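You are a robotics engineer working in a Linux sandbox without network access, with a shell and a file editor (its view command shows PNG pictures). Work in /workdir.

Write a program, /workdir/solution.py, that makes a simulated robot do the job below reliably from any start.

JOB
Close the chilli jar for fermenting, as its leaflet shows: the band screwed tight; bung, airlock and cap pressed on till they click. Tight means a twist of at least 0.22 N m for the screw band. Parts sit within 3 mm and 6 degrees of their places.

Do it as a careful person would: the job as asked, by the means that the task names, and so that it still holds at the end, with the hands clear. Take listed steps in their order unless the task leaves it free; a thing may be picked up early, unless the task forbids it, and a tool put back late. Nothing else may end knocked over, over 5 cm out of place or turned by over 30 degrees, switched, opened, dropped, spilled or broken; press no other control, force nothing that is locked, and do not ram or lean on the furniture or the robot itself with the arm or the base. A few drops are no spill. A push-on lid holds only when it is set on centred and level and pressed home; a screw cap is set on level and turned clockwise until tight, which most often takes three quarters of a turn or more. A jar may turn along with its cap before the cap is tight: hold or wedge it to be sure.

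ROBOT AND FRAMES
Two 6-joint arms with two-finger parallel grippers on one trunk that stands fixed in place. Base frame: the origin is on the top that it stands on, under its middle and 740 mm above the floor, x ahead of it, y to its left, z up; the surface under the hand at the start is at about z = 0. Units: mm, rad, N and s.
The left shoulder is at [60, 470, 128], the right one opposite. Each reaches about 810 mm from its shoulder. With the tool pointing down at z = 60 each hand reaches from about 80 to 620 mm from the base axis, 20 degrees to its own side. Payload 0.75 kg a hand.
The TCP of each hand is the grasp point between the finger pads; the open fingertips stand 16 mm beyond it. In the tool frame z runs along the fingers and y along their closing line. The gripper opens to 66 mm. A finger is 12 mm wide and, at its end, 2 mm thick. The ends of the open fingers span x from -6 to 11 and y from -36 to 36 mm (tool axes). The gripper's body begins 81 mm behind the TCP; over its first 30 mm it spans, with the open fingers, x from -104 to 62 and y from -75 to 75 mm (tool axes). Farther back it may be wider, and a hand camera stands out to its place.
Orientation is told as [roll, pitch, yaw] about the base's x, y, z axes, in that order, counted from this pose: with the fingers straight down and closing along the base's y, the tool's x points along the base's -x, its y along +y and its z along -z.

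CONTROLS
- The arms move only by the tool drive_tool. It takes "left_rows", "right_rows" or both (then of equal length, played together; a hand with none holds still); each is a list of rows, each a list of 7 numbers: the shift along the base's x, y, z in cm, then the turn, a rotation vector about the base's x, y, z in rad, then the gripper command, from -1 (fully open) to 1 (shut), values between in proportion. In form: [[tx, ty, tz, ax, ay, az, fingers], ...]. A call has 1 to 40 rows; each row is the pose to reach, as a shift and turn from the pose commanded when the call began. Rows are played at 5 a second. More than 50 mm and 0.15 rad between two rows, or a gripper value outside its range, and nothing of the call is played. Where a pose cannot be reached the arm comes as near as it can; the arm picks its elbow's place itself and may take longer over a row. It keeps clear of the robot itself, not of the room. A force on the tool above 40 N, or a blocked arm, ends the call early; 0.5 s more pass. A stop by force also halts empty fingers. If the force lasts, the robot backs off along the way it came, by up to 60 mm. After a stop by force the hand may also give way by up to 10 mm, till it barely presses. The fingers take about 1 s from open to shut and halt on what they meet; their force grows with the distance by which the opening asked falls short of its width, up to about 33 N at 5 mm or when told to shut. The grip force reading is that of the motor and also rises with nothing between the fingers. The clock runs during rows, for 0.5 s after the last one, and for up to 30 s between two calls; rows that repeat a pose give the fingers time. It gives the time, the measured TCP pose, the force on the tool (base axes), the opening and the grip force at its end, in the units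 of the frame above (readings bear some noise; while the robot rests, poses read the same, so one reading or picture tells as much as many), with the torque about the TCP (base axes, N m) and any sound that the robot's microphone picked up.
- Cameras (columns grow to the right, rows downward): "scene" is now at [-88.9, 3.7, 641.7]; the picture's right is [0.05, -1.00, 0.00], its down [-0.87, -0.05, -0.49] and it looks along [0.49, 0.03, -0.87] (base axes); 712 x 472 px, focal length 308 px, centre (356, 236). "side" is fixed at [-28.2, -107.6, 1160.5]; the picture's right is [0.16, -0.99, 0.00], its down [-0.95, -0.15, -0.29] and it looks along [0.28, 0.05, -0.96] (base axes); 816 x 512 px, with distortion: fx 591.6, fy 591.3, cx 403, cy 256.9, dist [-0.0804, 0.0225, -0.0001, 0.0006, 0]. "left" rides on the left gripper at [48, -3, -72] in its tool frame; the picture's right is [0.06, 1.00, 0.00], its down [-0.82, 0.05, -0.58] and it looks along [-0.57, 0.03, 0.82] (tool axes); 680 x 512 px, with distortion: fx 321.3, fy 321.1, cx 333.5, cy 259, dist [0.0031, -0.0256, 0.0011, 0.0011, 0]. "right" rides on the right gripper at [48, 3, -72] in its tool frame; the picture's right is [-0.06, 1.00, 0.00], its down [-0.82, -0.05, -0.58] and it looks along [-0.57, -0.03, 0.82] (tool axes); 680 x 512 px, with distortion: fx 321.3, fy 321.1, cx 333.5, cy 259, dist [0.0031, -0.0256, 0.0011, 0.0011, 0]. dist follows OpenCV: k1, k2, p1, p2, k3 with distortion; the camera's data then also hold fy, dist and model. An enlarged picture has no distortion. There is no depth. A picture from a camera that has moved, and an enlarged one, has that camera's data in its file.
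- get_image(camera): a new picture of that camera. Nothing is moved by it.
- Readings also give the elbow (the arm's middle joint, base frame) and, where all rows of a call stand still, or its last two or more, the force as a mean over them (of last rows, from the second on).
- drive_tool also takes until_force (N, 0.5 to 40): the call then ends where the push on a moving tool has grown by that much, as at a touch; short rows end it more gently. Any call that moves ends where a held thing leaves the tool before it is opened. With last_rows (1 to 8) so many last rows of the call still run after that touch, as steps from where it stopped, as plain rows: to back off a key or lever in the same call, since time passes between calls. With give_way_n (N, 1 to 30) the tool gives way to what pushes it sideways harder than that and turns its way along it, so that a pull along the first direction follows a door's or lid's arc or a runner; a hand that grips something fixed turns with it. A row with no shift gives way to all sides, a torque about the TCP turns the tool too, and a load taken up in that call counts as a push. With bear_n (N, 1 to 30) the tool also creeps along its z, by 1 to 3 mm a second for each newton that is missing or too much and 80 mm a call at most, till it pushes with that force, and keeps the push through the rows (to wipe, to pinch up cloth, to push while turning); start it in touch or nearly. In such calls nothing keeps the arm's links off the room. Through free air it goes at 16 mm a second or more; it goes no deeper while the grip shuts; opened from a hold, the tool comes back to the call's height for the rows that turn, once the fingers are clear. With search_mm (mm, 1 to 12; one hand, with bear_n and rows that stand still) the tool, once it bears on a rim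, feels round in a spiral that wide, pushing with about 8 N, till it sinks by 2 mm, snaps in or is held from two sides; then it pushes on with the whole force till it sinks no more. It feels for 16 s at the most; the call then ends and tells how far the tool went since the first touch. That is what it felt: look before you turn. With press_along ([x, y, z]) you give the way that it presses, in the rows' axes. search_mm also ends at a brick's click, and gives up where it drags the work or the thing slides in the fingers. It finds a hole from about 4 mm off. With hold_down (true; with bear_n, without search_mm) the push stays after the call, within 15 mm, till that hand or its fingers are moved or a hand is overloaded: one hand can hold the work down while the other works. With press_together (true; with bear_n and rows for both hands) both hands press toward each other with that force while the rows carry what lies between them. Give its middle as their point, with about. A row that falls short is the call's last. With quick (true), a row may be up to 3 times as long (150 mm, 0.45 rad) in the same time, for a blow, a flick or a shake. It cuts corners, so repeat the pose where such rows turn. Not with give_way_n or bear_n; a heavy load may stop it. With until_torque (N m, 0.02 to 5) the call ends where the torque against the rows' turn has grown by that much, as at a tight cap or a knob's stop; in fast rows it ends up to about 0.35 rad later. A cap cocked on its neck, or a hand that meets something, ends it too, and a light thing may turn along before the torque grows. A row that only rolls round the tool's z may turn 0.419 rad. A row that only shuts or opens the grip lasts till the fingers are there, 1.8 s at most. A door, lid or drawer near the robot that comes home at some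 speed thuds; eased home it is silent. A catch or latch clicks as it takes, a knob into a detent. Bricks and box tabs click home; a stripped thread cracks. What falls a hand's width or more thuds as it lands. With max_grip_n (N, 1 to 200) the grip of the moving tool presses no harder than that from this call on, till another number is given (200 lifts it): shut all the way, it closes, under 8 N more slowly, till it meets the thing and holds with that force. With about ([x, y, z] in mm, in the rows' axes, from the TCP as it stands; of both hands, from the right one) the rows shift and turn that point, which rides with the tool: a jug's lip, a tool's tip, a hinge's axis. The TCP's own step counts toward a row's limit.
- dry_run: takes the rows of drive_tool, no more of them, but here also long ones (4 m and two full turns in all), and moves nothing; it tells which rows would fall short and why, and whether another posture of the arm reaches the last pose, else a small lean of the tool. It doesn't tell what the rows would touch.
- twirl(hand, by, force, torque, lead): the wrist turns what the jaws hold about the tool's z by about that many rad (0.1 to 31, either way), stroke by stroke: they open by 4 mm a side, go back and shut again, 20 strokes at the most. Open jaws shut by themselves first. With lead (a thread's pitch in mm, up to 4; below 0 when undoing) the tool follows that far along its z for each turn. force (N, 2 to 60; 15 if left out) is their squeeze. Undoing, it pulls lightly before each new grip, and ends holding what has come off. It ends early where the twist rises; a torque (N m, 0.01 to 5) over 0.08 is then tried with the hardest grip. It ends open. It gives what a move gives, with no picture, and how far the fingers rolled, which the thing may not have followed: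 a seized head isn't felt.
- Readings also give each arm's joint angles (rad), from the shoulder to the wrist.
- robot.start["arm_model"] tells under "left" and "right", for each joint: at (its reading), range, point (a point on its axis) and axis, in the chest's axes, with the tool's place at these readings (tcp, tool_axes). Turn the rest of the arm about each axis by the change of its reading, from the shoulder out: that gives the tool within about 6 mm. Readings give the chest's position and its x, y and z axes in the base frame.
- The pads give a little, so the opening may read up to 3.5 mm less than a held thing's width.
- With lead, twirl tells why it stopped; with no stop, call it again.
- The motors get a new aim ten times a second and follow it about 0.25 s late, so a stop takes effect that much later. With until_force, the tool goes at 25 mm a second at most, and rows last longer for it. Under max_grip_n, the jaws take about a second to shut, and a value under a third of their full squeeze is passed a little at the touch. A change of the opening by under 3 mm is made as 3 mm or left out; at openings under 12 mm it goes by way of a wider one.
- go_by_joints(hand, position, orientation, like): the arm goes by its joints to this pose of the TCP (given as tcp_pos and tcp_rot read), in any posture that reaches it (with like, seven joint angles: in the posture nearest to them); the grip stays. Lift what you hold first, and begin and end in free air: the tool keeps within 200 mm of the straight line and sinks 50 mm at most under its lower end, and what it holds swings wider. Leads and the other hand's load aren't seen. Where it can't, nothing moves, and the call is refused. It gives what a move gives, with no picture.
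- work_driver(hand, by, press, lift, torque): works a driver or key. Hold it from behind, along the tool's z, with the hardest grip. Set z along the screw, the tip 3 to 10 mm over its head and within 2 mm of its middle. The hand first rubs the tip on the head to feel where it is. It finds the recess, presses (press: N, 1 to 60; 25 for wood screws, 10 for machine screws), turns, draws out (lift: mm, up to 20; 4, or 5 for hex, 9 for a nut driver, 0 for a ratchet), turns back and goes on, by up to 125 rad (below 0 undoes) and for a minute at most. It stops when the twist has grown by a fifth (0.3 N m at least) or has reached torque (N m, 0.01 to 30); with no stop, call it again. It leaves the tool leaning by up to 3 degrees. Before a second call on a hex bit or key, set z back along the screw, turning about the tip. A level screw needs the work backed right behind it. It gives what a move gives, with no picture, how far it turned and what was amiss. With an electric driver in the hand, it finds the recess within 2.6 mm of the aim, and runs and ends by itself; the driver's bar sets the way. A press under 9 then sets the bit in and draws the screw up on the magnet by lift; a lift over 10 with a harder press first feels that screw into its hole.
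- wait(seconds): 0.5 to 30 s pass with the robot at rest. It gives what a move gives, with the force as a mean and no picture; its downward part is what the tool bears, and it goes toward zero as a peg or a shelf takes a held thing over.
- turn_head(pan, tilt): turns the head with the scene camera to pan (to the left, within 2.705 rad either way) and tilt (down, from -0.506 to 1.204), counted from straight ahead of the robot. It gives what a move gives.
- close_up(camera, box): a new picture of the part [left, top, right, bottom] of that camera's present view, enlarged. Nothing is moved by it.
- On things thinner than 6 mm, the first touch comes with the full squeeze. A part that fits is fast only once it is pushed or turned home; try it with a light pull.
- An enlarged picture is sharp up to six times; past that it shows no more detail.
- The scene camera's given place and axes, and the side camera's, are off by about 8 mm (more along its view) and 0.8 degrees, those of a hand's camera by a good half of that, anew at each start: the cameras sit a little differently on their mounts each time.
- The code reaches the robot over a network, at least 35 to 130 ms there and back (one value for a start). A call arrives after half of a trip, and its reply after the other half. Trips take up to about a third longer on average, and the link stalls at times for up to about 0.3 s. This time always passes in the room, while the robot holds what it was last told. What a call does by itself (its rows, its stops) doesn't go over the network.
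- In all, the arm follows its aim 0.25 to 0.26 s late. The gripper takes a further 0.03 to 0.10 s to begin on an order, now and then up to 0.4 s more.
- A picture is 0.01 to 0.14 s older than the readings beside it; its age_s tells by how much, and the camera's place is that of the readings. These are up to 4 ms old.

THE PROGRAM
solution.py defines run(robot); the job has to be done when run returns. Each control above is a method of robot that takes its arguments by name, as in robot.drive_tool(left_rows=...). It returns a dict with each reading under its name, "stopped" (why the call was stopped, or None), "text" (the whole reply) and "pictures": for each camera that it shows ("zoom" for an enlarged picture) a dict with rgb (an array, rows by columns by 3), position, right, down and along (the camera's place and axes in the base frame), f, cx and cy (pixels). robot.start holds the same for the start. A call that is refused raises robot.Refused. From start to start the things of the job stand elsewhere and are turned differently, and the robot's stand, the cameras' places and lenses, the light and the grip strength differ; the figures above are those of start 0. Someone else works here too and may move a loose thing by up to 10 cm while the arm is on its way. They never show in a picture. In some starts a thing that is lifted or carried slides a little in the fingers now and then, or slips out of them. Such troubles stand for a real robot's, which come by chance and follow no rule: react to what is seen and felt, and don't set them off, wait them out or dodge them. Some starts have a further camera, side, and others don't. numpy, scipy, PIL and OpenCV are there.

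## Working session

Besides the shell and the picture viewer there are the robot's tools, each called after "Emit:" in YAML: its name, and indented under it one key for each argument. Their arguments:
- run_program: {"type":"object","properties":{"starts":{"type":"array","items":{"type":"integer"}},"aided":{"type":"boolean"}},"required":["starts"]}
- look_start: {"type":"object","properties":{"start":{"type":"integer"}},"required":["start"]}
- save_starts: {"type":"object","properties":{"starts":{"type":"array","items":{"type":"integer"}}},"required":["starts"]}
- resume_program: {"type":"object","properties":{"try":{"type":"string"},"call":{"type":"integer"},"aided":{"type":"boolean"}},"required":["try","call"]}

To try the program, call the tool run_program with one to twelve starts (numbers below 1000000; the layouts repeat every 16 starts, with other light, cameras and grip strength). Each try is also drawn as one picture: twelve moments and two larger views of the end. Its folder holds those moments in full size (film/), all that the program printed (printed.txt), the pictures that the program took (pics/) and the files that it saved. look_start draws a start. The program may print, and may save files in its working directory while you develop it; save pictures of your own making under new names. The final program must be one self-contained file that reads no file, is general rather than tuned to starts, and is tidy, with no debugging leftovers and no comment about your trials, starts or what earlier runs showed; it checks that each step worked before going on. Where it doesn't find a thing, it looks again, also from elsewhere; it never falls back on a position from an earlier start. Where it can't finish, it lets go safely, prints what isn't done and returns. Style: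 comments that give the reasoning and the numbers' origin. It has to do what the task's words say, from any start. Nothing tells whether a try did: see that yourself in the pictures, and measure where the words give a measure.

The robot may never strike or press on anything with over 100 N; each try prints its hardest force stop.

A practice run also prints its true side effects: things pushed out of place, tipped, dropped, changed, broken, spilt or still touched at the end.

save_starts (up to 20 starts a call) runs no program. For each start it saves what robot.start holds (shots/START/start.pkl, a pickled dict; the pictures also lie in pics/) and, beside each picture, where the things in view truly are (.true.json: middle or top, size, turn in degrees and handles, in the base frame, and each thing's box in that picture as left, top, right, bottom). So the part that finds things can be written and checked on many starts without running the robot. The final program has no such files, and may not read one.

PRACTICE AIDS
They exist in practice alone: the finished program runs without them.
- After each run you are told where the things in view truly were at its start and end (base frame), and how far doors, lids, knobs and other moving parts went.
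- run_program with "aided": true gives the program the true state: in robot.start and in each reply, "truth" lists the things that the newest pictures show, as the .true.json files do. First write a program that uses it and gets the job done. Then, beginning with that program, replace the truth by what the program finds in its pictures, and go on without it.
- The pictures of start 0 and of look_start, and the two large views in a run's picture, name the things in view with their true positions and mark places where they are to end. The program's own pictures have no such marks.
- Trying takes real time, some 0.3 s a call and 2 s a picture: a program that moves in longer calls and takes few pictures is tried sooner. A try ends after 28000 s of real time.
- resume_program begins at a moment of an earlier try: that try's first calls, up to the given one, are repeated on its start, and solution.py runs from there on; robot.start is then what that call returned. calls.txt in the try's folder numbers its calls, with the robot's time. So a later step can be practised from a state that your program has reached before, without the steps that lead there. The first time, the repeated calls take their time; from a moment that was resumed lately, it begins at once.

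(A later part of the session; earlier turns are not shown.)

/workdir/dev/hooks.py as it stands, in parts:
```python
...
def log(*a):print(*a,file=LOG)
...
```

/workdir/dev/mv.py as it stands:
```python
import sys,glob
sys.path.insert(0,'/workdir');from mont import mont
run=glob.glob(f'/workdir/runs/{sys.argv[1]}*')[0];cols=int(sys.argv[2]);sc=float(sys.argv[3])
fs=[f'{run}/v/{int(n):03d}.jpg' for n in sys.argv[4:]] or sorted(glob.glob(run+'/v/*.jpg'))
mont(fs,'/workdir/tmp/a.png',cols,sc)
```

Emit:
run_program:
  starts: [0,2]

```text
start 0: the program ran to its end; ended at 1147 s after 707 calls; force stops 1, the hardest at 40 N; side effects: none; picture: runs/026_start0/film.png
truly, at the start (base frame, mm): chilli jar middle [244.0, 145.0, 53.0], turned 110.0 degrees; stoneware weight middle [338.0, 231.0, 11.0], turned -140.0 degrees; rubber seal middle [140.0, 297.0, 18.0], turned 55.0 degrees; lid insert middle [382.0, 151.0, 9.0], turned -54.0 degrees; airlock float middle [292.0, -2.0, 18.0], turned -159.0 degrees; screw band middle [383.0, 362.0, 10.0], turned -52.0 degrees; rubber bung middle [447.0, -39.0, 9.0], turned 165.0 degrees; airlock middle [201.0, -90.0, 16.0], turned -40.0 degrees; airlock cap middle [203.0, 41.0, 7.0], turned -119.0 degrees; oak stave middle [377.0, -425.0, 49.0], turned 180.0 degrees; fermenting jar leaflet middle [614.0, 255.0, 133.0], turned -89.0 degrees; oak stave middle [377.0, -387.0, 49.0], turned 180.0 degrees; oak stave middle [423.0, -425.0, 49.0], turned 180.0 degrees; oak stave middle [377.0, -349.0, 49.0], turned 180.0 degrees; oak stave middle [423.0, -387.0, 49.0], turned 180.0 degrees; top hoop middle [255.0, -470.0, 7.0], turned 90.0 degrees
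truly, at the end (base frame, mm): chilli jar middle [246.0, 165.0, 53.0], turned 16.0 degrees; stoneware weight middle [245.0, 165.0, 91.0], turned 36.0 degrees; rubber seal middle [246.0, 165.0, 106.0], turned -48.0 degrees; lid insert middle [245.0, 164.0, 112.0], turned -121.0 degrees; airlock float middle [292.0, -2.0, 18.0], turned -159.0 degrees; screw band middle [246.0, 165.0, 105.0], turned 169.0 degrees; rubber bung middle [245.0, 164.0, 122.0], turned -157.0 degrees; airlock middle [201.0, -90.0, 16.0], turned -40.0 degrees; airlock cap middle [203.0, 41.0, 7.0], turned -119.0 degrees; oak stave middle [377.0, -425.0, 49.0], turned 180.0 degrees; oak stave middle [377.0, -387.0, 49.0], turned 180.0 degrees; oak stave middle [423.0, -425.0, 49.0], turned 180.0 degrees; oak stave middle [377.0, -349.0, 49.0], turned 180.0 degrees; oak stave middle [423.0, -387.0, 49.0], turned 180.0 degrees; top hoop middle [255.0, -470.0, 7.0], turned 90.0 degrees; oak stave middle [423.0, -349.0, 49.0], turned 180.0 degrees
Not done: bung, airlock, float, cap (the bung does not click).
['the jar is not where it was', 'the bung does not click', 'the bung does not click', 'the bung does not click', 'the bung does not click', 'the bung does not click', 'the bung does not click', 'the bung does not click', 'the bung does not click', 'the bung does not click', 'the bung does not click', 'the bung does not click', 'the bung does not click', 'the bung does not click', 'the bung does not click', 'the bung does not click', 'the bung does not click', 'the bung does not click', 'the bung does not click', 'the bung does not click']

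start 2: the program ran to its end; ended at 135 s after 64 calls; force stops 0; side effects: none; picture: runs/026_start2/film.png
truly, at the start (base frame, mm): chilli jar middle [246.0, 176.0, 53.0], turned -141.0 degrees; stoneware weight middle [362.0, 274.0, 11.0], turned 36.0 degrees; rubber seal middle [210.0, 343.0, 18.0], turned 98.0 degrees; lid insert middle [455.0, 103.0, 9.0], turned 126.0 degrees; airlock float middle [269.0, 91.0, 18.0], turned 94.0 degrees; screw band middle [339.0, 375.0, 10.0], turned -92.0 degrees; rubber bung middle [219.0, -53.0, 9.0], turned -27.0 degrees; airlock middle [201.0, 244.0, 16.0], turned 12.0 degrees; airlock cap middle [283.0, -137.0, 7.0], turned -107.0 degrees; airlock holder middle [370.0, -15.0, 13.0], turned -90.0 degrees; seal rest middle [210.0, 343.0, 8.0], turned 98.0 degrees; fermenting jar leaflet middle [609.0, 279.0, 133.0], turned -88.0 degrees; oak stave middle [377.0, -349.0, 49.0], turned -180.0 degrees; coffee tower leaflet middle [586.0, -200.0, 133.0], turned 90.0 degrees; oak stave middle [423.0, -349.0, 49.0], turned -180.0 degrees; wing nut middle [260.0, -355.0, 11.0], turned -180.0 degrees
truly, at the end (base frame, mm): chilli jar middle [246.0, 176.0, 53.0], turned -141.0 degrees; stoneware weight middle [362.0, 274.0, 11.0], turned 36.0 degrees; rubber seal middle [210.0, 343.0, 18.0], turned 98.0 degrees; lid insert middle [455.0, 103.0, 9.0], turned 126.0 degrees; airlock float middle [269.0, 91.0, 18.0], turned 94.0 degrees; screw band middle [339.0, 375.0, 10.0], turned -92.0 degrees; rubber bung middle [219.0, -53.0, 9.0], turned -27.0 degrees; airlock middle [201.0, 244.0, 16.0], turned 12.0 degrees; airlock cap middle [283.0, -137.0, 7.0], turned -107.0 degrees; oak stave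 middle [377.0, -425.0, 49.0], turned -180.0 degrees; oak stave middle [377.0, -387.0, 49.0], turned -180.0 degrees; oak stave middle [423.0, -425.0, 49.0], turned -180.0 degrees; oak stave middle [377.0, -349.0, 49.0], turned -180.0 degrees; oak stave middle [423.0, -387.0, 49.0], turned -180.0 degrees; top hoop middle [255.0, -470.0, 7.0], turned 90.0 degrees; oak stave middle [423.0, -349.0, 49.0], turned -180.0 degrees
Not done: weight, seal, insert, band, bung, airlock, float, cap (neither hand can bring the weight nearer to its seat).
['neither hand can bring the weight nearer to its seat', 'neither hand can bring the weight nearer to its seat', 'neither hand can bring the weight nearer to its seat', 'neither hand can bring the weight nearer to its seat', 'neither hand can bring the weight nearer to its seat', 'neither hand can bring the weight nearer to its seat', 'neither hand can bring the weight nearer to its seat', 'neither hand can bring the weight nearer to its seat', 'neither hand can bring the weight nearer to its seat', 'neither hand can bring the weight nearer to its seat', 'neither hand can bring the weight nearer to its seat', 'neither hand can bring the weight nearer to its seat', 'neither hand can bring the weight nearer to its seat', 'neither hand can bring the weight nearer to its seat', 'neither hand can bring the weight nearer to its seat', 'neither hand can bring the weight nearer to its seat', 'neither hand can bring the weight nearer to its seat', 'neither hand can bring the weight nearer to its seat', 'neither hand can bring the weight nearer to its seat', 'neither hand can bring the weight nearer to its seat', 'neither hand can bring the weight nearer to its seat']
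```

```bash
cd /workdir; cat > dev/lg.sh <<'EOF'
#!/bin/bash
# usage: lg.sh RUN [regex]  (summary lines of the log)
f=$(ls -d /workdir/runs/$1*|head -1)/log.txt
grep -v "^  v\|^  #\|CHECKPOINT" $f | cut -c1-170
EOF
chmod +x dev/lg.sh; dev/lg.sh 026_start0 | grep -v "^twist" | head -100; grep "^twist" runs/026_start0/log.txt | awk '{printf "%s:%.2f:%.1f ",$2,$3,$4}'; echo; dev/lg.sh 026_start2 | head -14
```

```text
    jar (array([240.5, 144.6,   0.2]), array([0., 0., 1.])) 0.0 True None False
    weight (array([334.8, 230.7,  -0. ]), array([0., 0., 1.])) 0.0 True None False
    seal (array([135.9, 296. ,  16. ]), array([0., 0., 1.])) 16.0 True None False
    insert (array([379. , 151.4,  -0.1]), array([0., 0., 1.])) 0.0 True None False
    band (array([378.5, 362.6,  -0.1]), array([0., 0., 1.])) 0.0 True None False
    bung (array([445.3, -38.3,   0. ]), array([0., 0., 1.])) 0.0 True None False
    airlock (array([ 224.9, -112.3,   16. ]), array([-0.77,  0.64,  0.  ])) 0.0 True None False
    float (array([290.1,  -2.4,   0.1]), array([0., 0., 1.])) 0.0 True None False
    cap (array([200.9,  40.1,   0.1]), array([0., 0., 1.])) 0.0 True None False
STEP weight t 113.0 cpu 33
PICK weight left cost 1.7 lean 0 at [335. 231.  -0.] [0. 0. 1.] q [ 0.72  0.22  1.99 -0.02  0.91  1.26]
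LOWER [ 0.1 -0.5  0.5]
STEP weight t 140.1 cpu 35
SETON weight q [ 1.07  0.12  1.82 -0.02  1.18  0.04]
HOLD weight d [ 1.   0.2 -0.8] tilt 0.2 w 12.8
AIM [240.3 144.9 106.5] mark [240.5 145.3   0.1]
HOLD weight d [ 0.1  0.1 -0. ] tilt 0.1 w 12.8
AIM [240.5 144.8 106.5] mark [240.4 145.3   0.1]
LOWER [ 0.  -0.4  0.5]
STEP weight t 180.9 cpu 36
CHECK weight [-0.29  0.71  0.28] 0.035481983468031525 0.0 0.6453619988280265
STEP seal t 183.7 cpu 37
PICK seal left cost 5.9 lean 0 at [136. 297.  16.] [0. 0. 1.] q [ 1.04 -0.3   2.59 -0.02  0.83  0.01]
LOWER [-0.5  1.1 -1.5]
STEP seal t 205.0 cpu 39
SETON seal q [ 1.01  0.11  1.8  -0.02  1.21 -0.02]
HOLD seal d [ 0.8  0.5 -2.8] tilt 1.5 w 3.2
AIM [240.4 145.  106.3] mark [240.5 145.3  -0. ]
HOLD seal d [-0.  0.  0.] tilt 0.2 w 3.2
AIM [240.5 144.7 106.3] mark [240.4 145.2  -0. ]
LOWER [-1.   0.4  3.7]
STEP seal t 226.8 cpu 40
CHECK seal [-0.01 -0.02 -0.35] 3.8558130613062547 0.0 0.19565851772172108
STEP insert t 229.6 cpu 41
PICK insert left cost 1.6 lean 0 at [378. 153.  -0.] [0. 0. 1.] q [ 0.8   0.47  1.6  -0.02  1.05 -0.75]
LOWER [-0.8 -0.1 -0.9]
STEP insert t 253.9 cpu 43
SETON insert q [ 1.07  0.11  1.77 -0.02  1.24  0.04]
HOLD insert d [-1.   0.4 -2.5] tilt 0.3 w 25.0
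AIM [240.2 145.3 107.9] mark [241.7 144.7   0. ]
HOLD insert d [ 0. -0.  0.] tilt 0.1 w 25.0
AIM [240.2 145.1 107.8] mark [241.7 144.7   0. ]
LOWER [ 0.6 -0.9  2.1]
STEP insert t 273.2 cpu 44
CHECK insert [-0.05  0.12  0.19] 2.903534750850812 0.0 0.7150694886156858
STEP band t 275.8 cpu 45
PICK band left cost 1.5 lean 0 at [377. 364.  -0.] [0. 0. 1.] q [ 0.33  0.16  2.11 -0.02  0.85 -1.22]
LOWER [-0.9  0.2 -0.6]
STEP band t 294.7 cpu 47
SETON band q [ 1.07  0.12  1.8  -0.02  1.2   0.04]
HOLD band d [-0.8  0.4 -1.7] tilt 0.3 w 58.2
AIM [241.2 144.6 112. ] mark [240.4 145.3   0.1]
HOLD band d [ 0. -0. -0.] tilt 0.0 w 58.2
AIM [240.9 145.2 112.3] mark [240.4 145.3   0.1]
LOWER [ 0.2 -0.9  9.9]
STEP band t 347.3 cpu 49
CHECK band [ 0.14 -0.15  0.79] 0.04812551814211836 1.1312109414036229 0.8696477185673668
LOWER [-0.2  0.6  3.5]
LOWER [ 0.5 -0.9  0.6]
TROUBLE the jar is not where it was
STEP band t 468.7 cpu 51
FIND jar [239.48 146.64  -0.  ]
FOUND jar [242. 166.  -0.] [0. 0. 1.] 0.0
CHECK band [ 0.12 -0.17 -0.42] 0.014905536861194736 0 0.841649600969599
LOWER [-0.2 -0.7  0.7]
CHECK band [ 0.1  -0.15 -0.36] 0.1073427908358496 0 0.8609291064160002
STEP bung t 513.1 cpu 53
PICK bung left cost 7.1 lean 30 at [445. -38.  -0.] [0. 0. 1.] q [ 1.06  0.85  0.99 -0.47  0.93 -2.13]
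LOWER [ 0.4  0.4 -1. ]
STEP bung t 537.7 cpu 55
SETON bung q [ 1.36  0.02  1.95 -0.58  1.23 -1.3 ]
HOLD bung d [-0.2  0.7 -1. ] tilt 0.4 w 20.5
AIM [243.7 165.7 118.9] mark [243.  165.7  -0.1]
HOLD bung d [-0.1 -0.4 -0.1] tilt 1.4 w 20.5
AIM [243.3 165.3 119.1] mark [243.  165.7  -0.1]
LOWER [ 0.8 -0.7  1.2]
STEP bung t 563.0 cpu 56
CHECK bung [-0.05  0.01  1.45] 0.4520681439551302 1.2473472945093533 0.7578201985860233
LOWER [ 0.4 -0.4  1.8]
press 8 0.8528072440954588
press 12 0.7762112719659626
press 16 0.6685525880842818
press 20 -0.1303110389609401
press 24 -0.12202302071011673
press 28 -0.22177737029687705
press 32 -0.23360567776262542
TROUBLE the bung does not click
STEP bung t 602.1 cpu 57
CHECK bung [-0.02 -0.14  1.18] 0.41736068756782924 1.5487867661165637 0.765035419459531
LOWER [-1.  -0.1  0.7]
press 8 -0.32212444871507273
press 12 -0.42572330538195047
press 16 -0.42569136893348514
press 20 -0.429861082132561
press 24 -0.4140749786539004
press 28 -0.509807836834284
press 32 -0.509807836834284
TROUBLE the bung does not click
STEP bung t 634.3 cpu 58
CHECK bung [-0.02 -0.02  0.32] 0.40500178130988224 0.16635190767976837 0.755023017842365
0.25:0.16:2.1 0.5:0.16:2.2 0.75:0.16:1.8 1.0:0.19:1.7 1.25:0.15:1.5 1.5:0.13:1.5 1.75:0.17:1.4 2.0:0.18:1.3 2.25:0.11:1.3 2.5:0.13:1.0 2.75:0.16:0.8 3.0:0.21:0.7 3.25:0.21:0.4 3.5:0.17:0.3 3.75:0.12:0.1 4.0:0.13:0.0 4.25:0.11:-0.1 4.5:0.14:-0.2 4.75:0.14:-0.3 5.0:0.26:-0.5 5.25:0.38:-0.6 5.5:0.49:-0.6 5.75:0.35:-0.8 0.25:0.36:-1.0 0.5:0.38:-0.9 0.75:0.38:-1.0 1.0:0.40:-0.8 1.25:0.38:-0.7 1.5:0.46:-0.8 1.75:0.48:-0.7 0.25:0.49:-0.6 0.5:0.57:-0.3 
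    jar (array([245.9, 177. ,   0. ]), array([0., 0., 1.])) 0.0 True None False
    weight (array([346.5, 275.4,  36.1]), array([ 0.71,  0.22, -0.67])) 17.000000000000004 True None False
    seal (array([210.9, 343.6,  15.9]), array([0., 0., 1.])) 16.0 True None False
    insert (array([358.7, 275. ,  17. ]), array([-0.,  0., -1.])) 0.0 True None False
    band (array([339.2, 376. ,   0. ]), array([0., 0., 1.])) 0.0 True None False
    bung (array([218.1, -52.6,  -0. ]), array([0., 0., 1.])) 0.0 True None False
    airlock (array([232.8, 251.2,  16. ]), array([-0.98, -0.21,  0.  ])) 0.0 True None False
    float (array([268.8,  91.5,   0. ]), array([0., 0., 1.])) 0.0 True None False
    cap (array([ 281.8, -135.7,   -0. ]), array([0., 0., 1.])) 0.0 True None False
STEP weight t 116.2 cpu 35
TROUBLE neither hand can bring the weight nearer to its seat
STEP weight t 119.1 cpu 36
TROUBLE neither hand can bring the weight nearer to its seat
STEP weight t 119.1 cpu 36
```

```bash
cd /workdir; awk '/^STEP bung t 537/{f=1} f' runs/026_start0/log.txt | grep -v "^  v" | sed -n '10,45p' | cut -c1-230; echo; grep -n "stopped\|Stop\|stop" runs/026_start0/log.txt | head -5 | cut -c1-400; awk '/^twist 5.5/{f=1} f' runs/026_start0/log.txt | grep -v "^  v" | sed -n '1,18p' | cut -c1-170
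```

```text
  #347 t546 l n2 [ -2.6   -0.73 -12.57]  p [234.7, 156.5, 150.2] F [0.6, -0.8, 2.7] T [-0.05, -0.05, -0.1] w 22.7 4.4
  #348 t547 l n2 [-1.77  0.54  7.55]  p [233.2, 156.3, 153.0] F [1.9, -7.9, 0.4] T [0.02, -0.07, 0.09] w 22.7 4.4
  #349 t548 l n2 [  3.49   0.93 -10.32]  p [233.4, 156.0, 148.2] F [-0.1, -1.1, 4.3] T [0.14, 0.0, -0.05] w 22.7 5.0
  #350 t550 l n6 [-1.2  -0.37 -4.08]  p [234.2, 156.0, 145.5] F [-0.7, -1.1, 6.7] T [0.14, 0.12, 0.0] w 22.7 4.7
  #351 t552 l n6 [-0.38 -0.24 -2.68]  p [233.4, 154.9, 143.8] F [0.1, -2.2, 6.6] T [0.11, 0.01, -0.01] w 22.7 4.4
  #352 t553 l n6 [ 1.98  1.12 -1.76]  p [233.5, 155.1, 140.4] F [-0.3, -2.0, 3.9] T [-0.05, 0.11, -0.04] w 22.7 4.2
  #353 t555 l n6 [ 0.2   0.08 -2.63]  p [234.3, 155.5, 138.5] F [-1.3, -1.7, 5.4] T [0.02, -0.03, 0.08] w 22.7 4.2
  #354 t557 l n6 [-0.57  0.05  0.52]  p [234.3, 155.6, 138.4] F [-0.7, 0.8, 4.4] T [-0.09, -0.03, -0.1] w 22.7 4.3
  #355 t559 l n6 [-0.    0.02  0.45]  p [234.3, 155.7, 138.4] F [0.1, -4.5, 4.1] T [0.07, 0.02, 0.13] w 22.7 4.4
LOWER [ 0.8 -0.7  1.2]
  #356 t560 l n6 [ 0.42 -4.77  5.68]  p [234.4, 155.9, 138.6] F [-1.2, 6.2, -1.1] T [-0.09, 0.04, -0.12] w 22.7 4.6
  #357 t562 l n2 [0. 0. 0.]  p [234.9, 155.9, 139.0] F [-0.6, 4.4, -0.9] T [-0.07, 0.1, -0.02] w 30.7 0.1
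  #358 t563 l n4 [-21.5   -3.53  39.63]  p [216.5, 153.3, 172.8] F [0.8, 1.0, -5.5] T [-0.13, -0.08, 0.01] w 30.7 0.1
CHECKPOINT 358 call 358
STEP bung t 563.0 cpu 56
  #359 t567 l n17 [29.15  8.12  0.7 ]  p [240.6, 159.8, 179.0] F [-3.8, 7.2, -2.6] T [-0.06, -0.1, -0.14] w 30.7 0.0
  #360 t568 l n4 [ 6.17 -0.6   4.88]  p [246.6, 158.8, 183.6] F [-4.1, 6.1, -4.2] T [-0.03, -0.09, -0.11] w 30.7 0.2
  #361 t570 l n2 [0. 0. 0.]  p [246.9, 158.6, 183.8] F [-1.4, 2.2, -1.8] T [0.07, 0.02, -0.04] w 65.6 0.0
CHECK bung [-0.05  0.01  1.45] 0.4520681439551302 1.2473472945093533 0.7578201985860233
  #363 t575 l n2 [0. 0. 0.]  p [247.9, 158.0, 184.2] F [-2.8, 2.9, -2.5] T [-0.1, 0.0, 0.03] w 13.8 0.1
  #364 t576 l n3 [ -3.36   0.9  -27.31]  p [247.1, 158.3, 162.0] F [1.2, 0.2, 3.6] T [0.11, 0.04, 0.06] w 13.8 0.1
  #365 t577 l n2 [-0.96  0.   -7.3 ]  p [246.5, 159.5, 154.9] F [0.7, -1.3, 2.9] T [0.12, 0.05, 0.07] w 13.8 0.0
  #366 t578 l n2 [ 2.05 -4.35  4.34]  p [246.6, 158.0, 153.4] F [-2.4, 4.3, -1.8] T [0.06, 0.04, 0.11] w 13.8 0.1
  #367 t579 l n2 [-0.53  2.25  7.52]  p [246.4, 159.6, 155.5] F [1.4, -2.0, -3.2] T [-0.01, 0.11, -0.06] w 13.8 0.1
  #368 t580 l n2 [ -0.88   0.76 -10.63]  p [247.1, 158.4, 155.3] F [1.9, -0.9, 4.1] T [0.03, 0.13, 0.04] w 13.8 0.0
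  #369 t581 l n6 [-1.33  0.79 -6.09]  p [246.9, 158.6, 150.1] F [1.8, -1.5, 4.0] T [0.08, 0.07, 0.07] w 13.8 0.0
  #370 t583 l n6 [-0.11 -0.12 -4.79]  p [246.8, 158.3, 148.4] F [1.9, -1.3, 10.8] T [0.16, 0.18, 0.02] w 13.8 0.1
  #371 t585 l n6 [-0.01  0.01  0.04]  p [246.9, 158.2, 148.3] F [1.4, -2.1, 12.2] T [0.21, 0.2, 0.05] w 13.8 0.0
  #372 t587 l n6 [-0.    0.   -0.04]  p [246.9, 158.2, 148.3] F [0.7, -1.4, 12.4] T [0.17, 0.18, 0.03] w 13.8 0.1
LOWER [ 0.4 -0.4  1.8]
  #373 t588 l n6 [-1.11  3.06 -3.87]  p [246.7, 158.5, 148.3] F [-0.9, 2.2, 10.5] T [-0.05, -0.1, 0.12] w 13.8 0.0
press 8 0.8528072440954588
  #374 t590 l n6 [-1.53  0.39 -3.43]  p [246.4, 158.5, 148.2] F [-0.8, 4.6, 14.2] T [-0.03, -0.14, -0.06] w 13.8 0.0
press 12 0.7762112719659626
  #375 t592 l n6 [ 0.01  0.93 -3.5 ]  p [246.3, 158.5, 148.1] F [0.3, 1.1, 20.3] T [-0.05, 0.01, -0.01] w 13.8 0.0
press 16 0.6685525880842818

1627:  #591 t952 l n6 [-1.54  1.07 -3.49]  p [245.4, 158.1, 147.5] F [0.1, 0.0, 0.3] T [-0.06, 0.0, -0.03] w 15.4 0.0 stops so far: 1, the hardest at 40 N stopped in row 6 (left hand): the force on the tool passed its limit at 40 N (the readings are from after the stop); the commanded pose is now the measured one stops so far=1, the hardest at 40 N
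1630:  #592 t954 l n4 [ 0.72 -0.64 50.84]  p [245.4, 158.4, 190.3] F [0.0, 0.8, -4.9] T [-0.05, -0.07, 0.0] w 15.4 0.1 stops so far: 1, the hardest at 40 N stops so far=1, the hardest at 40 N
1633:  #593 t955 l n3 [  4.15   2.33 -18.54]  p [249.2, 156.8, 185.3] F [0.5, -1.6, 3.2] T [0.14, 0.0, 0.1] w 15.4 0.1 stops so far: 1, the hardest at 40 N stops so far=1, the hardest at 40 N
1634:  #594 t956 l n2 [0. 0. 0.]  p [249.0, 156.9, 184.8] F [-1.3, -0.7, 2.9] T [0.13, -0.01, 0.08] w 65.9 0.1 stops so far: 1, the hardest at 40 N stops so far=1, the hardest at 40 N
1641:  #596 t961 l n2 [0. 0. 0.]  p [249.2, 157.2, 183.6] F [-0.5, -0.2, 1.9] T [-0.01, -0.11, -0.07] w 15.0 0.0 stops so far: 1, the hardest at 40 N stops so far=1, the hardest at 40 N
twist 5.5 0.49 -0.5770015930274894
  #268 t416 l n6 [-0.99 -0.47 -0.15]  p [242.2, 143.5, 130.8] F [1.6, 1.2, 23.9] T [-0.03, 0.13, 0.35] w 50.2 0.6
twist 5.75 0.35 -0.776611334103535
  #269 t418 l n6 [12.28 -7.53 33.12]  p [242.1, 144.0, 131.8] F [-0.9, 0.4, -4.5] T [-0.05, -0.11, 0.0] w 49.9 0.1
  #270 t419 l n2 [-0.47  0.99 15.08]  p [240.9, 146.7, 145.6] F [-0.9, 0.0, -5.2] T [-0.11, 0.03, -0.06] w 49.9 0.1
  #271 t424 l n21 [-1.39 -2.58 -5.51]  p [243.6, 143.3, 147.8] F [-0.8, 4.6, -1.2] T [0.04, -0.07, -0.12] w 49.9 0.1
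  #272 t429 l n22 [-2.63  0.31 -4.57]  p [240.8, 142.3, 144.2] F [1.3, 0.4, 0.3] T [0.07, 0.09, -0.03] w 49.9 0.1
  #273 t432 l n12 [-0.    0.98  1.48]  p [241.2, 144.2, 144.8] F [-1.5, 3.8, -1.5] T [0.05, 0.08, -0.05] w 49.9 0.0
  #274 t433 l n4 [-0.41 -1.12  0.84]  p [240.4, 143.7, 145.2] F [-3.4, 8.0, -2.9] T [-0.09, 0.01, -0.08] w 49.9 0.0
  #275 t434 l n2 [0. 0. 0.]  p [240.4, 143.8, 145.4] F [-2.2, 7.3, -2.3] T [-0.1, 0.02, -0.07] w 49.9 0.1
  #276 t435 l n2 [-0.68  2.32 -5.79]  p [240.2, 142.4, 145.0] F [0.3, -2.5, 3.1] T [0.13, -0.01, 0.07] w 49.9 0.0
  #277 t436 l n2 [ 0.64  0.61 -7.17]  p [240.2, 141.9, 137.6] F [1.0, -0.5, 3.2] T [0.07, 0.1, -0.08] w 49.9 0.1
  #278 t437 l n2 [2.   2.26 6.62]  p [241.4, 143.9, 137.0] F [4.8, -8.7, 0.6] T [0.1, -0.04, 0.0] w 49.9 0.0
  #279 t438 l n2 [ 0.59 -4.64  2.19]  p [240.4, 143.0, 138.8] F [-4.0, 5.8, -3.1] T [-0.03, -0.09, 0.1] w 49.9 0.1
  #280 t440 l n6 [ -1.33   3.4  -13.15]  p [241.1, 142.8, 133.6] F [-0.3, -1.3, 3.5] T [0.07, 0.04, 0.0] w 49.9 0.0
  #281 t442 l n6 [-2.47 -1.4  -4.2 ]  p [241.4, 142.1, 131.2] F [0.9, 2.1, 8.8] T [-0.18, 0.33, -0.12] w 50.2 0.1
  #282 t443 l n6 [-0.03 -0.02 -0.  ]  p [241.3, 142.1, 131.2] F [1.1, -1.0, 9.2] T [-0.02, 0.36, -0.07] w 49.9 0.1
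LOWER [ 0.5 -0.9  0.6]
```

```bash
cd /workdir; grep -A8 "^  #375" runs/026_start0/log.txt | cut -c1-230; sed -n '374,378p' runs/026_start0/calls.txt | cut -c1-300; cat runs/026_start0/printed.txt | cut -c1-200 | head; python3 dev/mv.py 026_start0 3 0.75 346 362 382; ls runs/026_start0/v | grep jpg | tr '\n' ' '
```

```text
  #375 t592 l n6 [ 0.01  0.93 -3.5 ]  p [246.3, 158.5, 148.1] F [0.3, 1.1, 20.3] T [-0.05, 0.01, -0.01] w 13.8 0.0
press 16 0.6685525880842818
  #376 t594 l n6 [-1.13  1.22 -3.54]  p [246.7, 158.5, 147.3] F [-0.1, 0.7, 22.3] T [-0.02, 0.07, -0.06] w 13.8 0.1 heard: snap heard=snap
press 20 -0.1303110389609401
  #377 t595 l n6 [-1.45  0.94 -4.17]  p [246.7, 158.5, 147.3] F [2.2, -2.2, 30.5] T [0.3, 0.08, -0.01] w 13.8 0.1
press 24 -0.12202302071011673
  #378 t597 l n6 [-0.5   1.64 -3.36]  p [246.6, 158.4, 147.2] F [1.7, -0.4, 32.6] T [0.08, 0.14, -0.02] w 13.8 0.1
press 28 -0.22177737029687705
  #379 t599 l n6 [-1.31  1.09 -3.44]  p [246.6, 158.4, 147.2] F [1.7, -2.0, 37.0] T [0.21, 0.04, -0.01] w 13.8 0.0
374 590.1 s drive_tool
375 591.9 s drive_tool
376 593.6 s drive_tool
377 595.4 s drive_tool
378 597.1 s drive_tool
Not done: bung, airlock, float, cap (the bung does not click).
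['the jar is not where it was', 'the bung does not click', 'the bung does not click', 'the bung does not click', 'the bung does not click', 'the bung does not click', 'the bung does not click', 'the b
003.jpg 004.jpg 005.jpg 006.jpg 007.jpg 008.jpg 009.jpg 013.jpg 016.jpg 018.jpg 021.jpg 023.jpg 029.jpg 032.jpg 034.jpg 037.jpg 039.jpg 045.jpg 049.jpg 053.jpg 059.jpg 063.jpg 068.jpg 069.jpg 071.jpg 073.jpg 086.jpg 088.jpg 114.jpg 117.jpg 118.jpg 120.jpg 123.jpg 133.jpg 136.jpg 151.jpg 153.jpg 154.jpg 156.jpg 158.jpg 173.jpg 175.jpg 187.jpg 190.jpg 191.jpg 193.jpg 195.jpg 205.jpg 206.jpg 208.jpg 210.jpg 234.jpg 297.jpg 300.jpg 301.jpg 305.jpg 324.jpg 327.jpg 328.jpg 330.jpg 333.jpg 344.jpg 346.jpg 362.jpg 384.jpg 403.jpg 426.jpg 448.jpg 466.jpg 485.jpg 503.jpg 521.jpg 539.jpg 557.jpg 575.jpg 595.jpg 615.jpg 633.jpg 651.jpg 669.jpg 687.jpg Traceback (most recent call last):
  File "/workdir/dev/mv.py", line 5, in <module>
    mont(fs,'/workdir/tmp/a.png',cols,sc)
    ~~~~^^^^^^^^^^^^^^^^^^^^^^^^^^^^^^^^^
  File "/workdir/mont.py", line 4, in mont
    ims=[Image.open(f).convert('RGB') if isinstance(f,str) else f for f in files]
         ~~~~~~~~~~^^^
    fp = builtins.open(filename, "rb")
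FileNotFoundError: [Errno 2] No such file or directory: '/workdir/runs/026_start0/v/382.jpg'
```

```bash
cd /workdir; awk '/^  #282/{f=1} f' runs/026_start0/log.txt | sed -n '1,40p' | grep -v CHECKP | cut -c1-150;  python3 dev/mv.py 026_start0 3 0.7 234 297 346 136 173 362
```

```text
  #282 t443 l n6 [-0.03 -0.02 -0.  ]  p [241.3, 142.1, 131.2] F [1.1, -1.0, 9.2] T [-0.02, 0.36, -0.07] w 49.9 0.1
LOWER [ 0.5 -0.9  0.6]
  #283 t445 l n6 [ -4.43   4.65 -11.43]  p [241.2, 142.0, 131.0] F [2.3, 0.1, 17.4] T [-0.15, 0.25, 0.07] w 49.9 0.1
  #284 t447 l n6 [ -2.91   5.59 -12.32]  p [237.6, 138.4, 130.5] F [3.1, -9.4, 32.1] T [0.0, 0.82, 0.36] w 49.9 0.1
twist 0.25 0.36 -1.0363887524945312
  #285 t449 l n6 [2.66 0.23 5.26]  p [232.7, 138.0, 130.6] F [1.8, -13.1, 26.0] T [0.12, 0.93, 0.38] w 49.9 0.1
twist 0.5 0.38 -0.9448438173142222
  #286 t450 l n6 [ 3.39 -2.01 -1.39]  p [230.6, 137.2, 130.5] F [-5.7, -1.5, 24.3] T [0.29, 0.64, 0.38] w 49.9 0.0
twist 0.75 0.38 -0.9771224820190412
  #287 t452 l n6 [1.12 0.62 2.78]  p [229.6, 136.8, 130.7] F [-3.3, -8.6, 27.9] T [0.56, 0.85, 0.4] w 50.2 0.9
twist 1.0 0.4 -0.7736539440167292
  #288 t454 l n6 [-1.8   2.81 -0.8 ]  p [228.9, 138.7, 130.8] F [-1.5, -10.5, 29.4] T [0.66, 0.64, 0.38] w 49.9 0.1
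twist 1.25 0.38 -0.6733608629332082
  #289 t456 l n6 [ 0.28 -1.49 -4.6 ]  p [225.2, 138.0, 130.6] F [-7.2, -6.0, 35.2] T [0.93, 0.55, 0.46] w 49.9 0.0
twist 1.5 0.46 -0.8328507791413813
  #290 t458 l n6 [ 2.15 -2.9   3.13]  p [225.7, 140.0, 130.7] F [-11.0, 1.1, 30.3] T [0.8, 0.19, 0.48] w 50.2 0.4
twist 1.75 0.48 -0.7031774327508344
  #291 t459 l n6 [-14.38 -14.2   31.96]  p [225.6, 140.2, 131.8] F [1.2, -1.4, -3.6] T [-0.06, -0.08, -0.05] w 49.9 0.1
  #292 t460 l n2 [-0.23  0.82 15.19]  p [224.7, 141.8, 145.1] F [0.8, 1.7, -5.3] T [-0.04, -0.1, -0.03] w 49.9 0.1
  #293 t462 l n4 [-0.49  1.38 35.15]  p [225.1, 140.8, 180.8] F [1.1, -0.1, -4.5] T [-0.09, -0.09, -0.1] w 49.9 0.0
  #294 t464 l n9 [ 14.67   3.85 -21.45]  p [238.0, 140.4, 171.0] F [0.1, -1.5, 3.1] T [0.11, 0.01, 0.08] w 49.9 0.0
  #295 t466 l n5 [ 3.21  1.72 -4.4 ]  p [241.0, 141.9, 166.6] F [0.1, -1.7, 3.1] T [0.05, 0.13, 0.1] w 49.9 0.1
  #296 t467 l n2 [0. 0. 0.]  p [241.0, 142.5, 165.1] F [-1.4, -1.7, 2.3] T [0.08, -0.07, 0.06] w 65.9 0.0
  v297 jar sup 0.09 sh 0.99 at [243.9 151.2  -1.1] ax [ 1.  -1.1 57.3] d [-2.4  0.6 -1.3]
  v297 jar sup 0.09 sh 0.99 at [243.9 151.2  -1.1] ax [ 1.  -1.1 57.3] d [-2.4  0.6 -1.3]
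TROUBLE the jar is not where it was
  #298 t469 l n4 [-0.44  1.02 48.84]  p [239.3, 146.3, 204.1] F [0.8, 0.7, -4.1] T [-0.13, 0.01, -0.08] w 65.9 0.1
STEP band t 468.7 cpu 51
FIND jar [239.48 146.64  -0.  ]
  #299 t471 l n10 [ 88.48 253.23  87.73]  p [332.9, 393.8, 295.7] F [-0.3, 0.5, -4.2] T [-0.08, -0.06, -0.04] w 65.9 0.1
  #300 t473 l n5 [-29.22  77.44  20.66]  p [305.1, 473.2, 320.5] F [4.3, -1.1, 2.4] T [-0.06, -0.11, 0.01] w 65.9 0.1
  v301 jar sup 0.53 sh 1.00 at [243.8 166.7  -3.8] ax [ 0.2  0.  57.3] d [  5.1   3.1 -11.6]
  v301 jar like 0.34
  v301 jar sup 0.51 sh 1.00 at [239.9 164.7  -0.4] ax [ 1.1  0.5 57.3] d [ 17.6   7.3 -20. ]
  v301 jar like 0.34
  v301 jar sup 0.53 sh 1.00 at [243.6 166.6  -3.4] ax [ 0.2  0.  57.3] d [  7.    7.1 -15.8]
  v301 jar like 0.34
FOUND jar [242. 166.  -0.] [0. 0. 1.] 0.0
  #302 t476 l n10 [  -6.92 -254.94 -122.24]  p [295.0, 222.2, 203.5] F [0.8, -0.3, 3.2] T [-0.01, 0.08, 0.06] w 65.9 0.0
```

View /workdir/tmp/a.png

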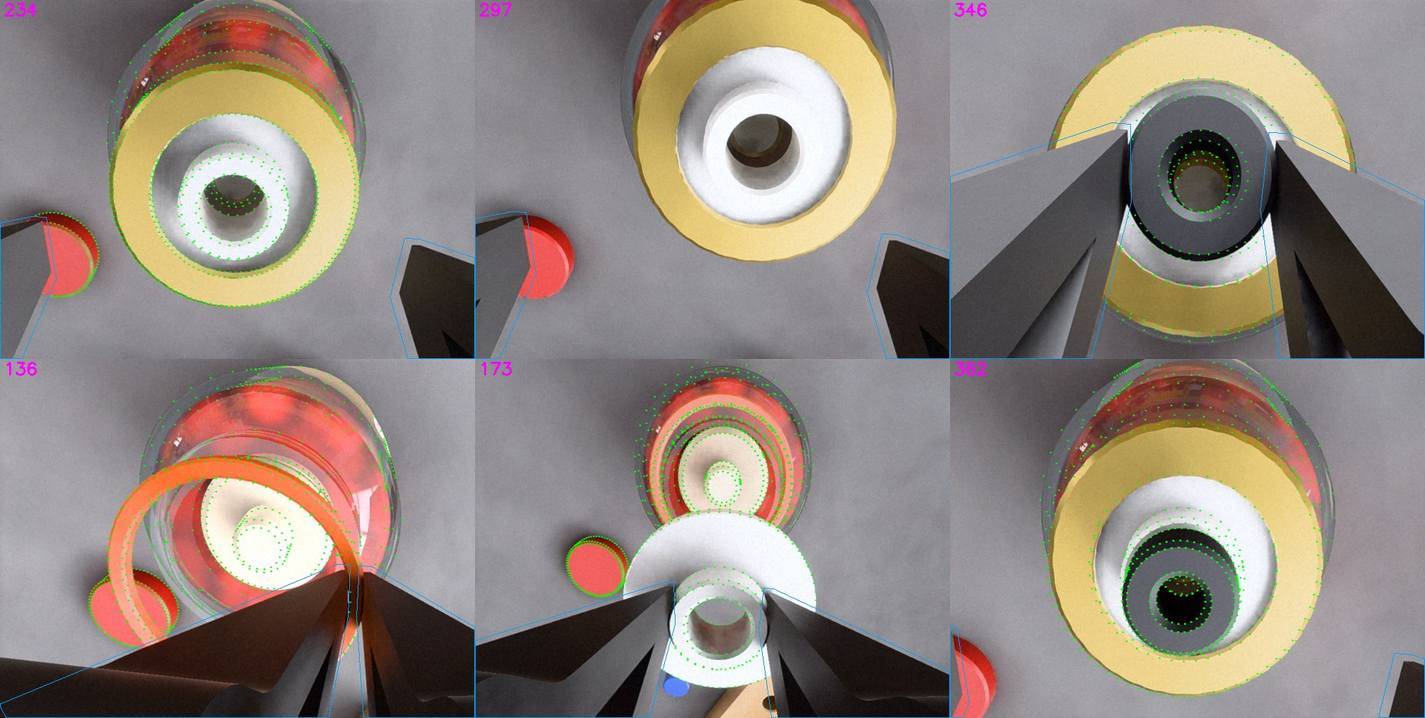

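```bash
cd /workdir; awk '/^  #240/{f=1} /^  #270/{f=0} f' runs/026_start0/log.txt | grep "^  #" | cut -c1-140 | sed 's/ l n[0-9]* / /'
```

```text
  #240 t368 [-0.15  0.22 -7.82]  p [240.0, 142.3, 138.1] F [0.5, -2.3, 3.6] T [0.04, 0.0, 0.07] w 49.9 0.1
  #241 t369 [0.88 2.27 6.98]  p [241.2, 143.7, 137.6] F [2.8, -6.9, -0.6] T [-0.07, 0.01, 0.09] w 49.9 0.1
  #242 t371 [ -1.19  -1.24 -12.32]  p [240.4, 143.9, 134.1] F [1.3, -1.0, 6.8] T [0.07, 0.15, -0.09] w 49.9 0.1
  #243 t372 [ 0.11  0.05 -3.01]  p [240.6, 143.5, 134.1] F [1.8, -1.8, 12.6] T [0.12, 0.29, -0.1] w 49.9 0.7
  #244 t374 [ 0.25  0.16 -0.  ]  p [240.6, 143.6, 134.1] F [2.1, -2.2, 11.6] T [0.1, 0.32, 0.02] w 49.9 0.0
  #245 t376 [-3.79  5.09 -8.54]  p [240.5, 143.6, 134.0] F [3.9, -4.0, 17.4] T [-0.09, -0.01, 0.02] w 49.9 0.1
  #246 t378 [ -4.81   4.36 -12.23]  p [241.0, 143.8, 133.7] F [0.7, -1.2, 25.3] T [-0.23, -0.11, 0.16] w 49.9 0.1
  #247 t379 [ 1.94 -4.55  3.8 ]  p [241.9, 143.8, 133.8] F [0.0, 2.8, 24.0] T [-0.17, 0.09, 0.16] w 49.9 0.1
  #248 t381 [-1.14 -0.3   0.08]  p [242.2, 143.7, 133.4] F [0.7, 3.9, 21.8] T [-0.23, -0.17, 0.16] w 49.9 0.0
  #249 t383 [ 0.26  0.6  -1.25]  p [242.5, 143.3, 133.3] F [4.2, -0.5, 25.9] T [0.0, 0.26, 0.19] w 49.9 0.0
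  #250 t385 [-1.09  1.68 -1.52]  p [242.8, 142.9, 133.1] F [5.9, -5.6, 27.7] T [0.13, 0.16, 0.15] w 49.9 0.1
  #251 t386 [-0.48  1.57 -1.31]  p [242.8, 142.5, 133.1] F [6.4, -8.1, 28.1] T [0.06, 0.13, 0.13] w 49.9 0.0
  #252 t388 [-0.23  0.61 -0.44]  p [242.7, 142.1, 133.0] F [8.1, -11.0, 28.7] T [0.14, 0.18, 0.17] w 49.9 0.0
  #253 t390 [0.11 0.12 0.24]  p [242.3, 141.8, 133.0] F [7.1, -11.7, 30.3] T [0.21, 0.24, 0.18] w 49.9 0.2
  #254 t392 [-0.75 -0.65 -0.3 ]  p [241.6, 141.2, 132.9] F [6.2, -8.6, 29.4] T [0.2, 0.07, 0.11] w 49.9 0.0
  #255 t394 [ 0.85  0.5  -0.25]  p [239.2, 141.0, 132.6] F [3.5, -6.7, 27.4] T [0.06, 0.04, 0.13] w 49.9 0.1
  #256 t395 [3.5  0.72 0.27]  p [238.1, 141.1, 132.4] F [1.2, -6.5, 26.3] T [0.32, -0.02, 0.16] w 49.9 0.0
  #257 t397 [ 0.62 -0.78  1.07]  p [237.3, 140.4, 132.3] F [0.5, -5.2, 27.0] T [0.24, -0.11, 0.21] w 49.9 0.1
  #258 t399 [-0.11 -0.3  -0.05]  p [236.4, 141.5, 132.0] F [1.1, -5.3, 30.0] T [0.23, -0.3, 0.21] w 49.6 0.1
  #259 t401 [ 0.7  -1.16 -0.02]  p [236.2, 141.4, 131.9] F [-1.7, -3.5, 31.8] T [0.27, -0.35, 0.17] w 49.6 0.1
  #260 t402 [-0.09  0.04 -0.17]  p [235.9, 141.5, 131.7] F [-0.3, -4.8, 31.9] T [0.15, -0.25, 0.12] w 49.6 0.0
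  #261 t404 [ 1.15 -1.65  1.73]  p [235.9, 141.8, 131.6] F [-4.7, 0.8, 25.4] T [-0.19, -0.43, 0.13] w 49.6 0.0
  #262 t406 [-0.03  0.03 -0.18]  p [235.8, 142.0, 131.4] F [-5.3, 5.3, 22.5] T [-0.43, -0.43, 0.11] w 49.6 0.0
  #263 t408 [ 0.2  -0.01 -0.12]  p [235.7, 142.2, 131.3] F [-5.3, 4.0, 23.7] T [-0.44, -0.34, 0.14] w 49.6 0.0
  #264 t409 [ 0.05 -0.02 -0.03]  p [235.6, 142.2, 131.2] F [-3.0, -1.0, 27.3] T [-0.19, -0.07, 0.14] w 49.6 0.1
  #265 t411 [-0.   -0.07 -0.12]  p [238.3, 143.3, 131.1] F [-3.3, 6.0, 23.4] T [-0.38, 0.05, 0.26] w 50.2 0.7
  #266 t413 [-0.88 -0.43 -0.15]  p [241.7, 144.0, 131.0] F [-0.7, 2.5, 24.3] T [0.01, -0.12, 0.38] w 50.2 0.8
  #267 t415 [-2.38 -0.57 -0.54]  p [242.0, 144.0, 131.0] F [0.0, 1.4, 25.4] T [-0.02, 0.11, 0.49] w 50.6 1.0
  #268 t416 [-0.99 -0.47 -0.15]  p [242.2, 143.5, 130.8] F [1.6, 1.2, 23.9] T [-0.03, 0.13, 0.35] w 50.2 0.6
  #269 t418 [12.28 -7.53 33.12]  p [242.1, 144.0, 131.8] F [-0.9, 0.4, -4.5] T [-0.05, -0.11, 0.0] w 49.9 0.1
```

```bash
cd /workdir; grep -n "insert\|weight" runs/026_start2/log.txt | grep -v STEP | awk '/like/{if($NF>0.3)print prev" "$NF} {prev=$0}' | cut -c1-140 | head -30; ls runs/026_start2/v | grep jpg | tr '\n' ' '; grep -n "FIND\|FOUND" runs/026_start2/log.txt; python3 dev/mv.py 026_start2 2 0.9 3 6
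```

```text
139:  v8 insert sup 0.36 sh 0.73 at [359.6 264.4  11.3] ax [ -0.2  -0.4 -57.3] d [ 2.3  0.8 -3.1] 0.74
145:  v10 insert sup 0.38 sh 1.00 at [360.8 265.7   8.3] ax [ -0.3  -0.1 -57.3] d [ 4.9  2.9 -6.4] 0.71
147:  v11 insert sup 0.38 sh 1.00 at [360.4 265.5   8.7] ax [ -0.5  -0.1 -57.3] d [ 4.3  2.4 -7.1] 0.71
183:  v8 weight sup 0.21 sh 1.00 at [182.8 234.6   2.1] ax [-0.1  0.1 57.3] d [1.8 0.9 1.5] 0.31
200:  v7 weight sup 0.30 sh 1.00 at [178.7 227.9  19.8] ax [ 13.5  40.7 -38. ] d [1.2 1.6 0.7] 0.45
202:  v7 weight sup 0.29 sh 1.00 at [178.9 227.7  20.4] ax [  9.1  42.2 -37.7] d [0.7 1.1 2. ] 0.45
204:  v7 weight sup 0.28 sh 1.00 at [176.9 228.7  21.2] ax [ 25.   34.8 -38.1] d [0.6 2.2 1.7] 0.41
206:  v7 weight sup 0.27 sh 1.00 at [179.6 231.7  21.4] ax [  0.   -0.  -57.3] d [2.7 1.7 1.1] 0.34
212:  v7 weight sup 0.28 sh 1.00 at [200.4 237.3  22.1] ax [ 36.4 -23.1 -37.8] d [-3.8  1.4  1.5] 0.31
214:  v7 weight sup 0.27 sh 1.00 at [203.9 233.3  19.3] ax [  9.   41.8 -38.1] d [-0.3  0.8 -0.2] 0.36
226:  v8 weight sup 0.30 sh 1.00 at [178.4 227.7  20.4] ax [ 13.8  40.6 -38. ] d [1.  0.8 1.3] 0.46
228:  v8 weight sup 0.27 sh 1.00 at [179.3 231.6  20.3] ax [  0.1  -0.  -57.3] d [ 2.1  2.3 -0.1] 0.38
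230:  v8 weight sup 0.30 sh 1.00 at [178.5 227.4  21. ] ax [  9.9  42.  -37.7] d [0.3 0.2 2.6] 0.46
232:  v8 weight sup 0.28 sh 1.00 at [176.6 228.5  21. ] ax [ 25.5  34.5 -38. ] d [0.3 2.  1.6] 0.43
236:  v8 weight sup 0.26 sh 1.00 at [203.8 233.2  19.4] ax [  9.5  41.7 -38.1] d [0.2 1.  0.3] 0.37
238:  v8 weight sup 0.25 sh 1.00 at [202.1 231.9  19.8] ax [ 26.7  33.4 -38.1] d [-0.8  0.1 -0.7] 0.35
243:  v8 weight sup 0.70 sh 0.61 at [353.7 262.   20.1] ax [  0.   -0.1 -57.3] d [ 0.5  1.3 -0.1] 0.84
247:  v8 weight sup 0.20 sh 1.00 at [ 50.5 600.1  21.6] ax [ 19.7  37.9 -38.2] d [0.2 0.6 0.9] 0.31
249:  v8 weight sup 0.18 sh 1.00 at [ 49.  599.2  22. ] ax [ 29.3  31.1 -38.1] d [-1.7  0.2  0.4] 0.31
279:  v10 weight sup 0.28 sh 0.77 at [203.4 233.3  19.6] ax [ 10.   41.6 -38.1] d [-0.6  0.9  0.3] 0.45
281:  v10 weight sup 0.27 sh 0.81 at [205.2 231.   19.7] ax [  4.   42.6 -38.1] d [-0.4 -1.7  0.6] 0.41
283:  v10 weight sup 0.29 sh 0.79 at [202.  231.8  19.6] ax [ 26.9  33.3 -38.1] d [-1.2 -0.9 -1.1] 0.41
285:  v10 weight sup 0.27 sh 0.84 at [201.3 235.3  21.6] ax [ 41.4 -10.4 -38.3] d [-1.6 -0.4  0.3] 0.39
288:  v10 weight sup 0.50 sh 0.63 at [348.1 259.2  18. ] ax [ 37.2  20.8 -38.3] d [-1.7 -0.9  0.7] 0.78
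290:  v10 weight sup 0.46 sh 0.60 at [349.3 258.9  16.8] ax [ 31.2  29.  -38.3] d [-0.9 -1.4 -0.3] 0.75
292:  v10 weight sup 0.48 sh 0.57 at [348.5 260.2  17. ] ax [ 41.   11.5 -38.3] d [-1.4  0.5 -0.7] 0.78
311:  v11 weight sup 0.50 sh 0.62 at [348.4 259.1  17.6] ax [ 37.1  20.9 -38.3] d [-1.3 -1.   0.2] 0.78
313:  v11 weight sup 0.48 sh 0.59 at [348.2 259.7  17.6] ax [ 40.4  13.6 -38.3] d [-1.6  0.1 -0.1] 0.78
315:  v11 weight sup 0.48 sh 0.59 at [349.2 258.7  16.8] ax [ 31.7  28.5 -38.3] d [-0.9 -1.5 -0.2] 0.78
645:  v49 insert sup 0.28 sh 0.76 at [361.5 274.    8.4] ax [ -0.3   0.1 -57.3] d [ 3.   0.1 -8. ] 0.44
006.jpg 007.jpg 008.jpg 009.jpg 010.jpg 011.jpg 012.jpg 016.jpg 019.jpg 021.jpg 024.jpg 026.jpg 032.jpg 035.jpg 037.jpg 040.jpg 042.jpg 049.jpg 052.jpg 055.jpg 061.jpg Traceback (most recent call last):
  File "/workdir/dev/mv.py", line 5, in <module>
    mont(fs,'/workdir/tmp/a.png',cols,sc)
    ~~~~^^^^^^^^^^^^^^^^^^^^^^^^^^^^^^^^^
  File "/workdir/mont.py", line 4, in mont
    ims=[Image.open(f).convert('RGB') if isinstance(f,str) else f for f in files]
         ~~~~~~~~~~^^^
    fp = builtins.open(filename, "rb")
FileNotFoundError: [Errno 2] No such file or directory: '/workdir/runs/026_start2/v/003.jpg'
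```

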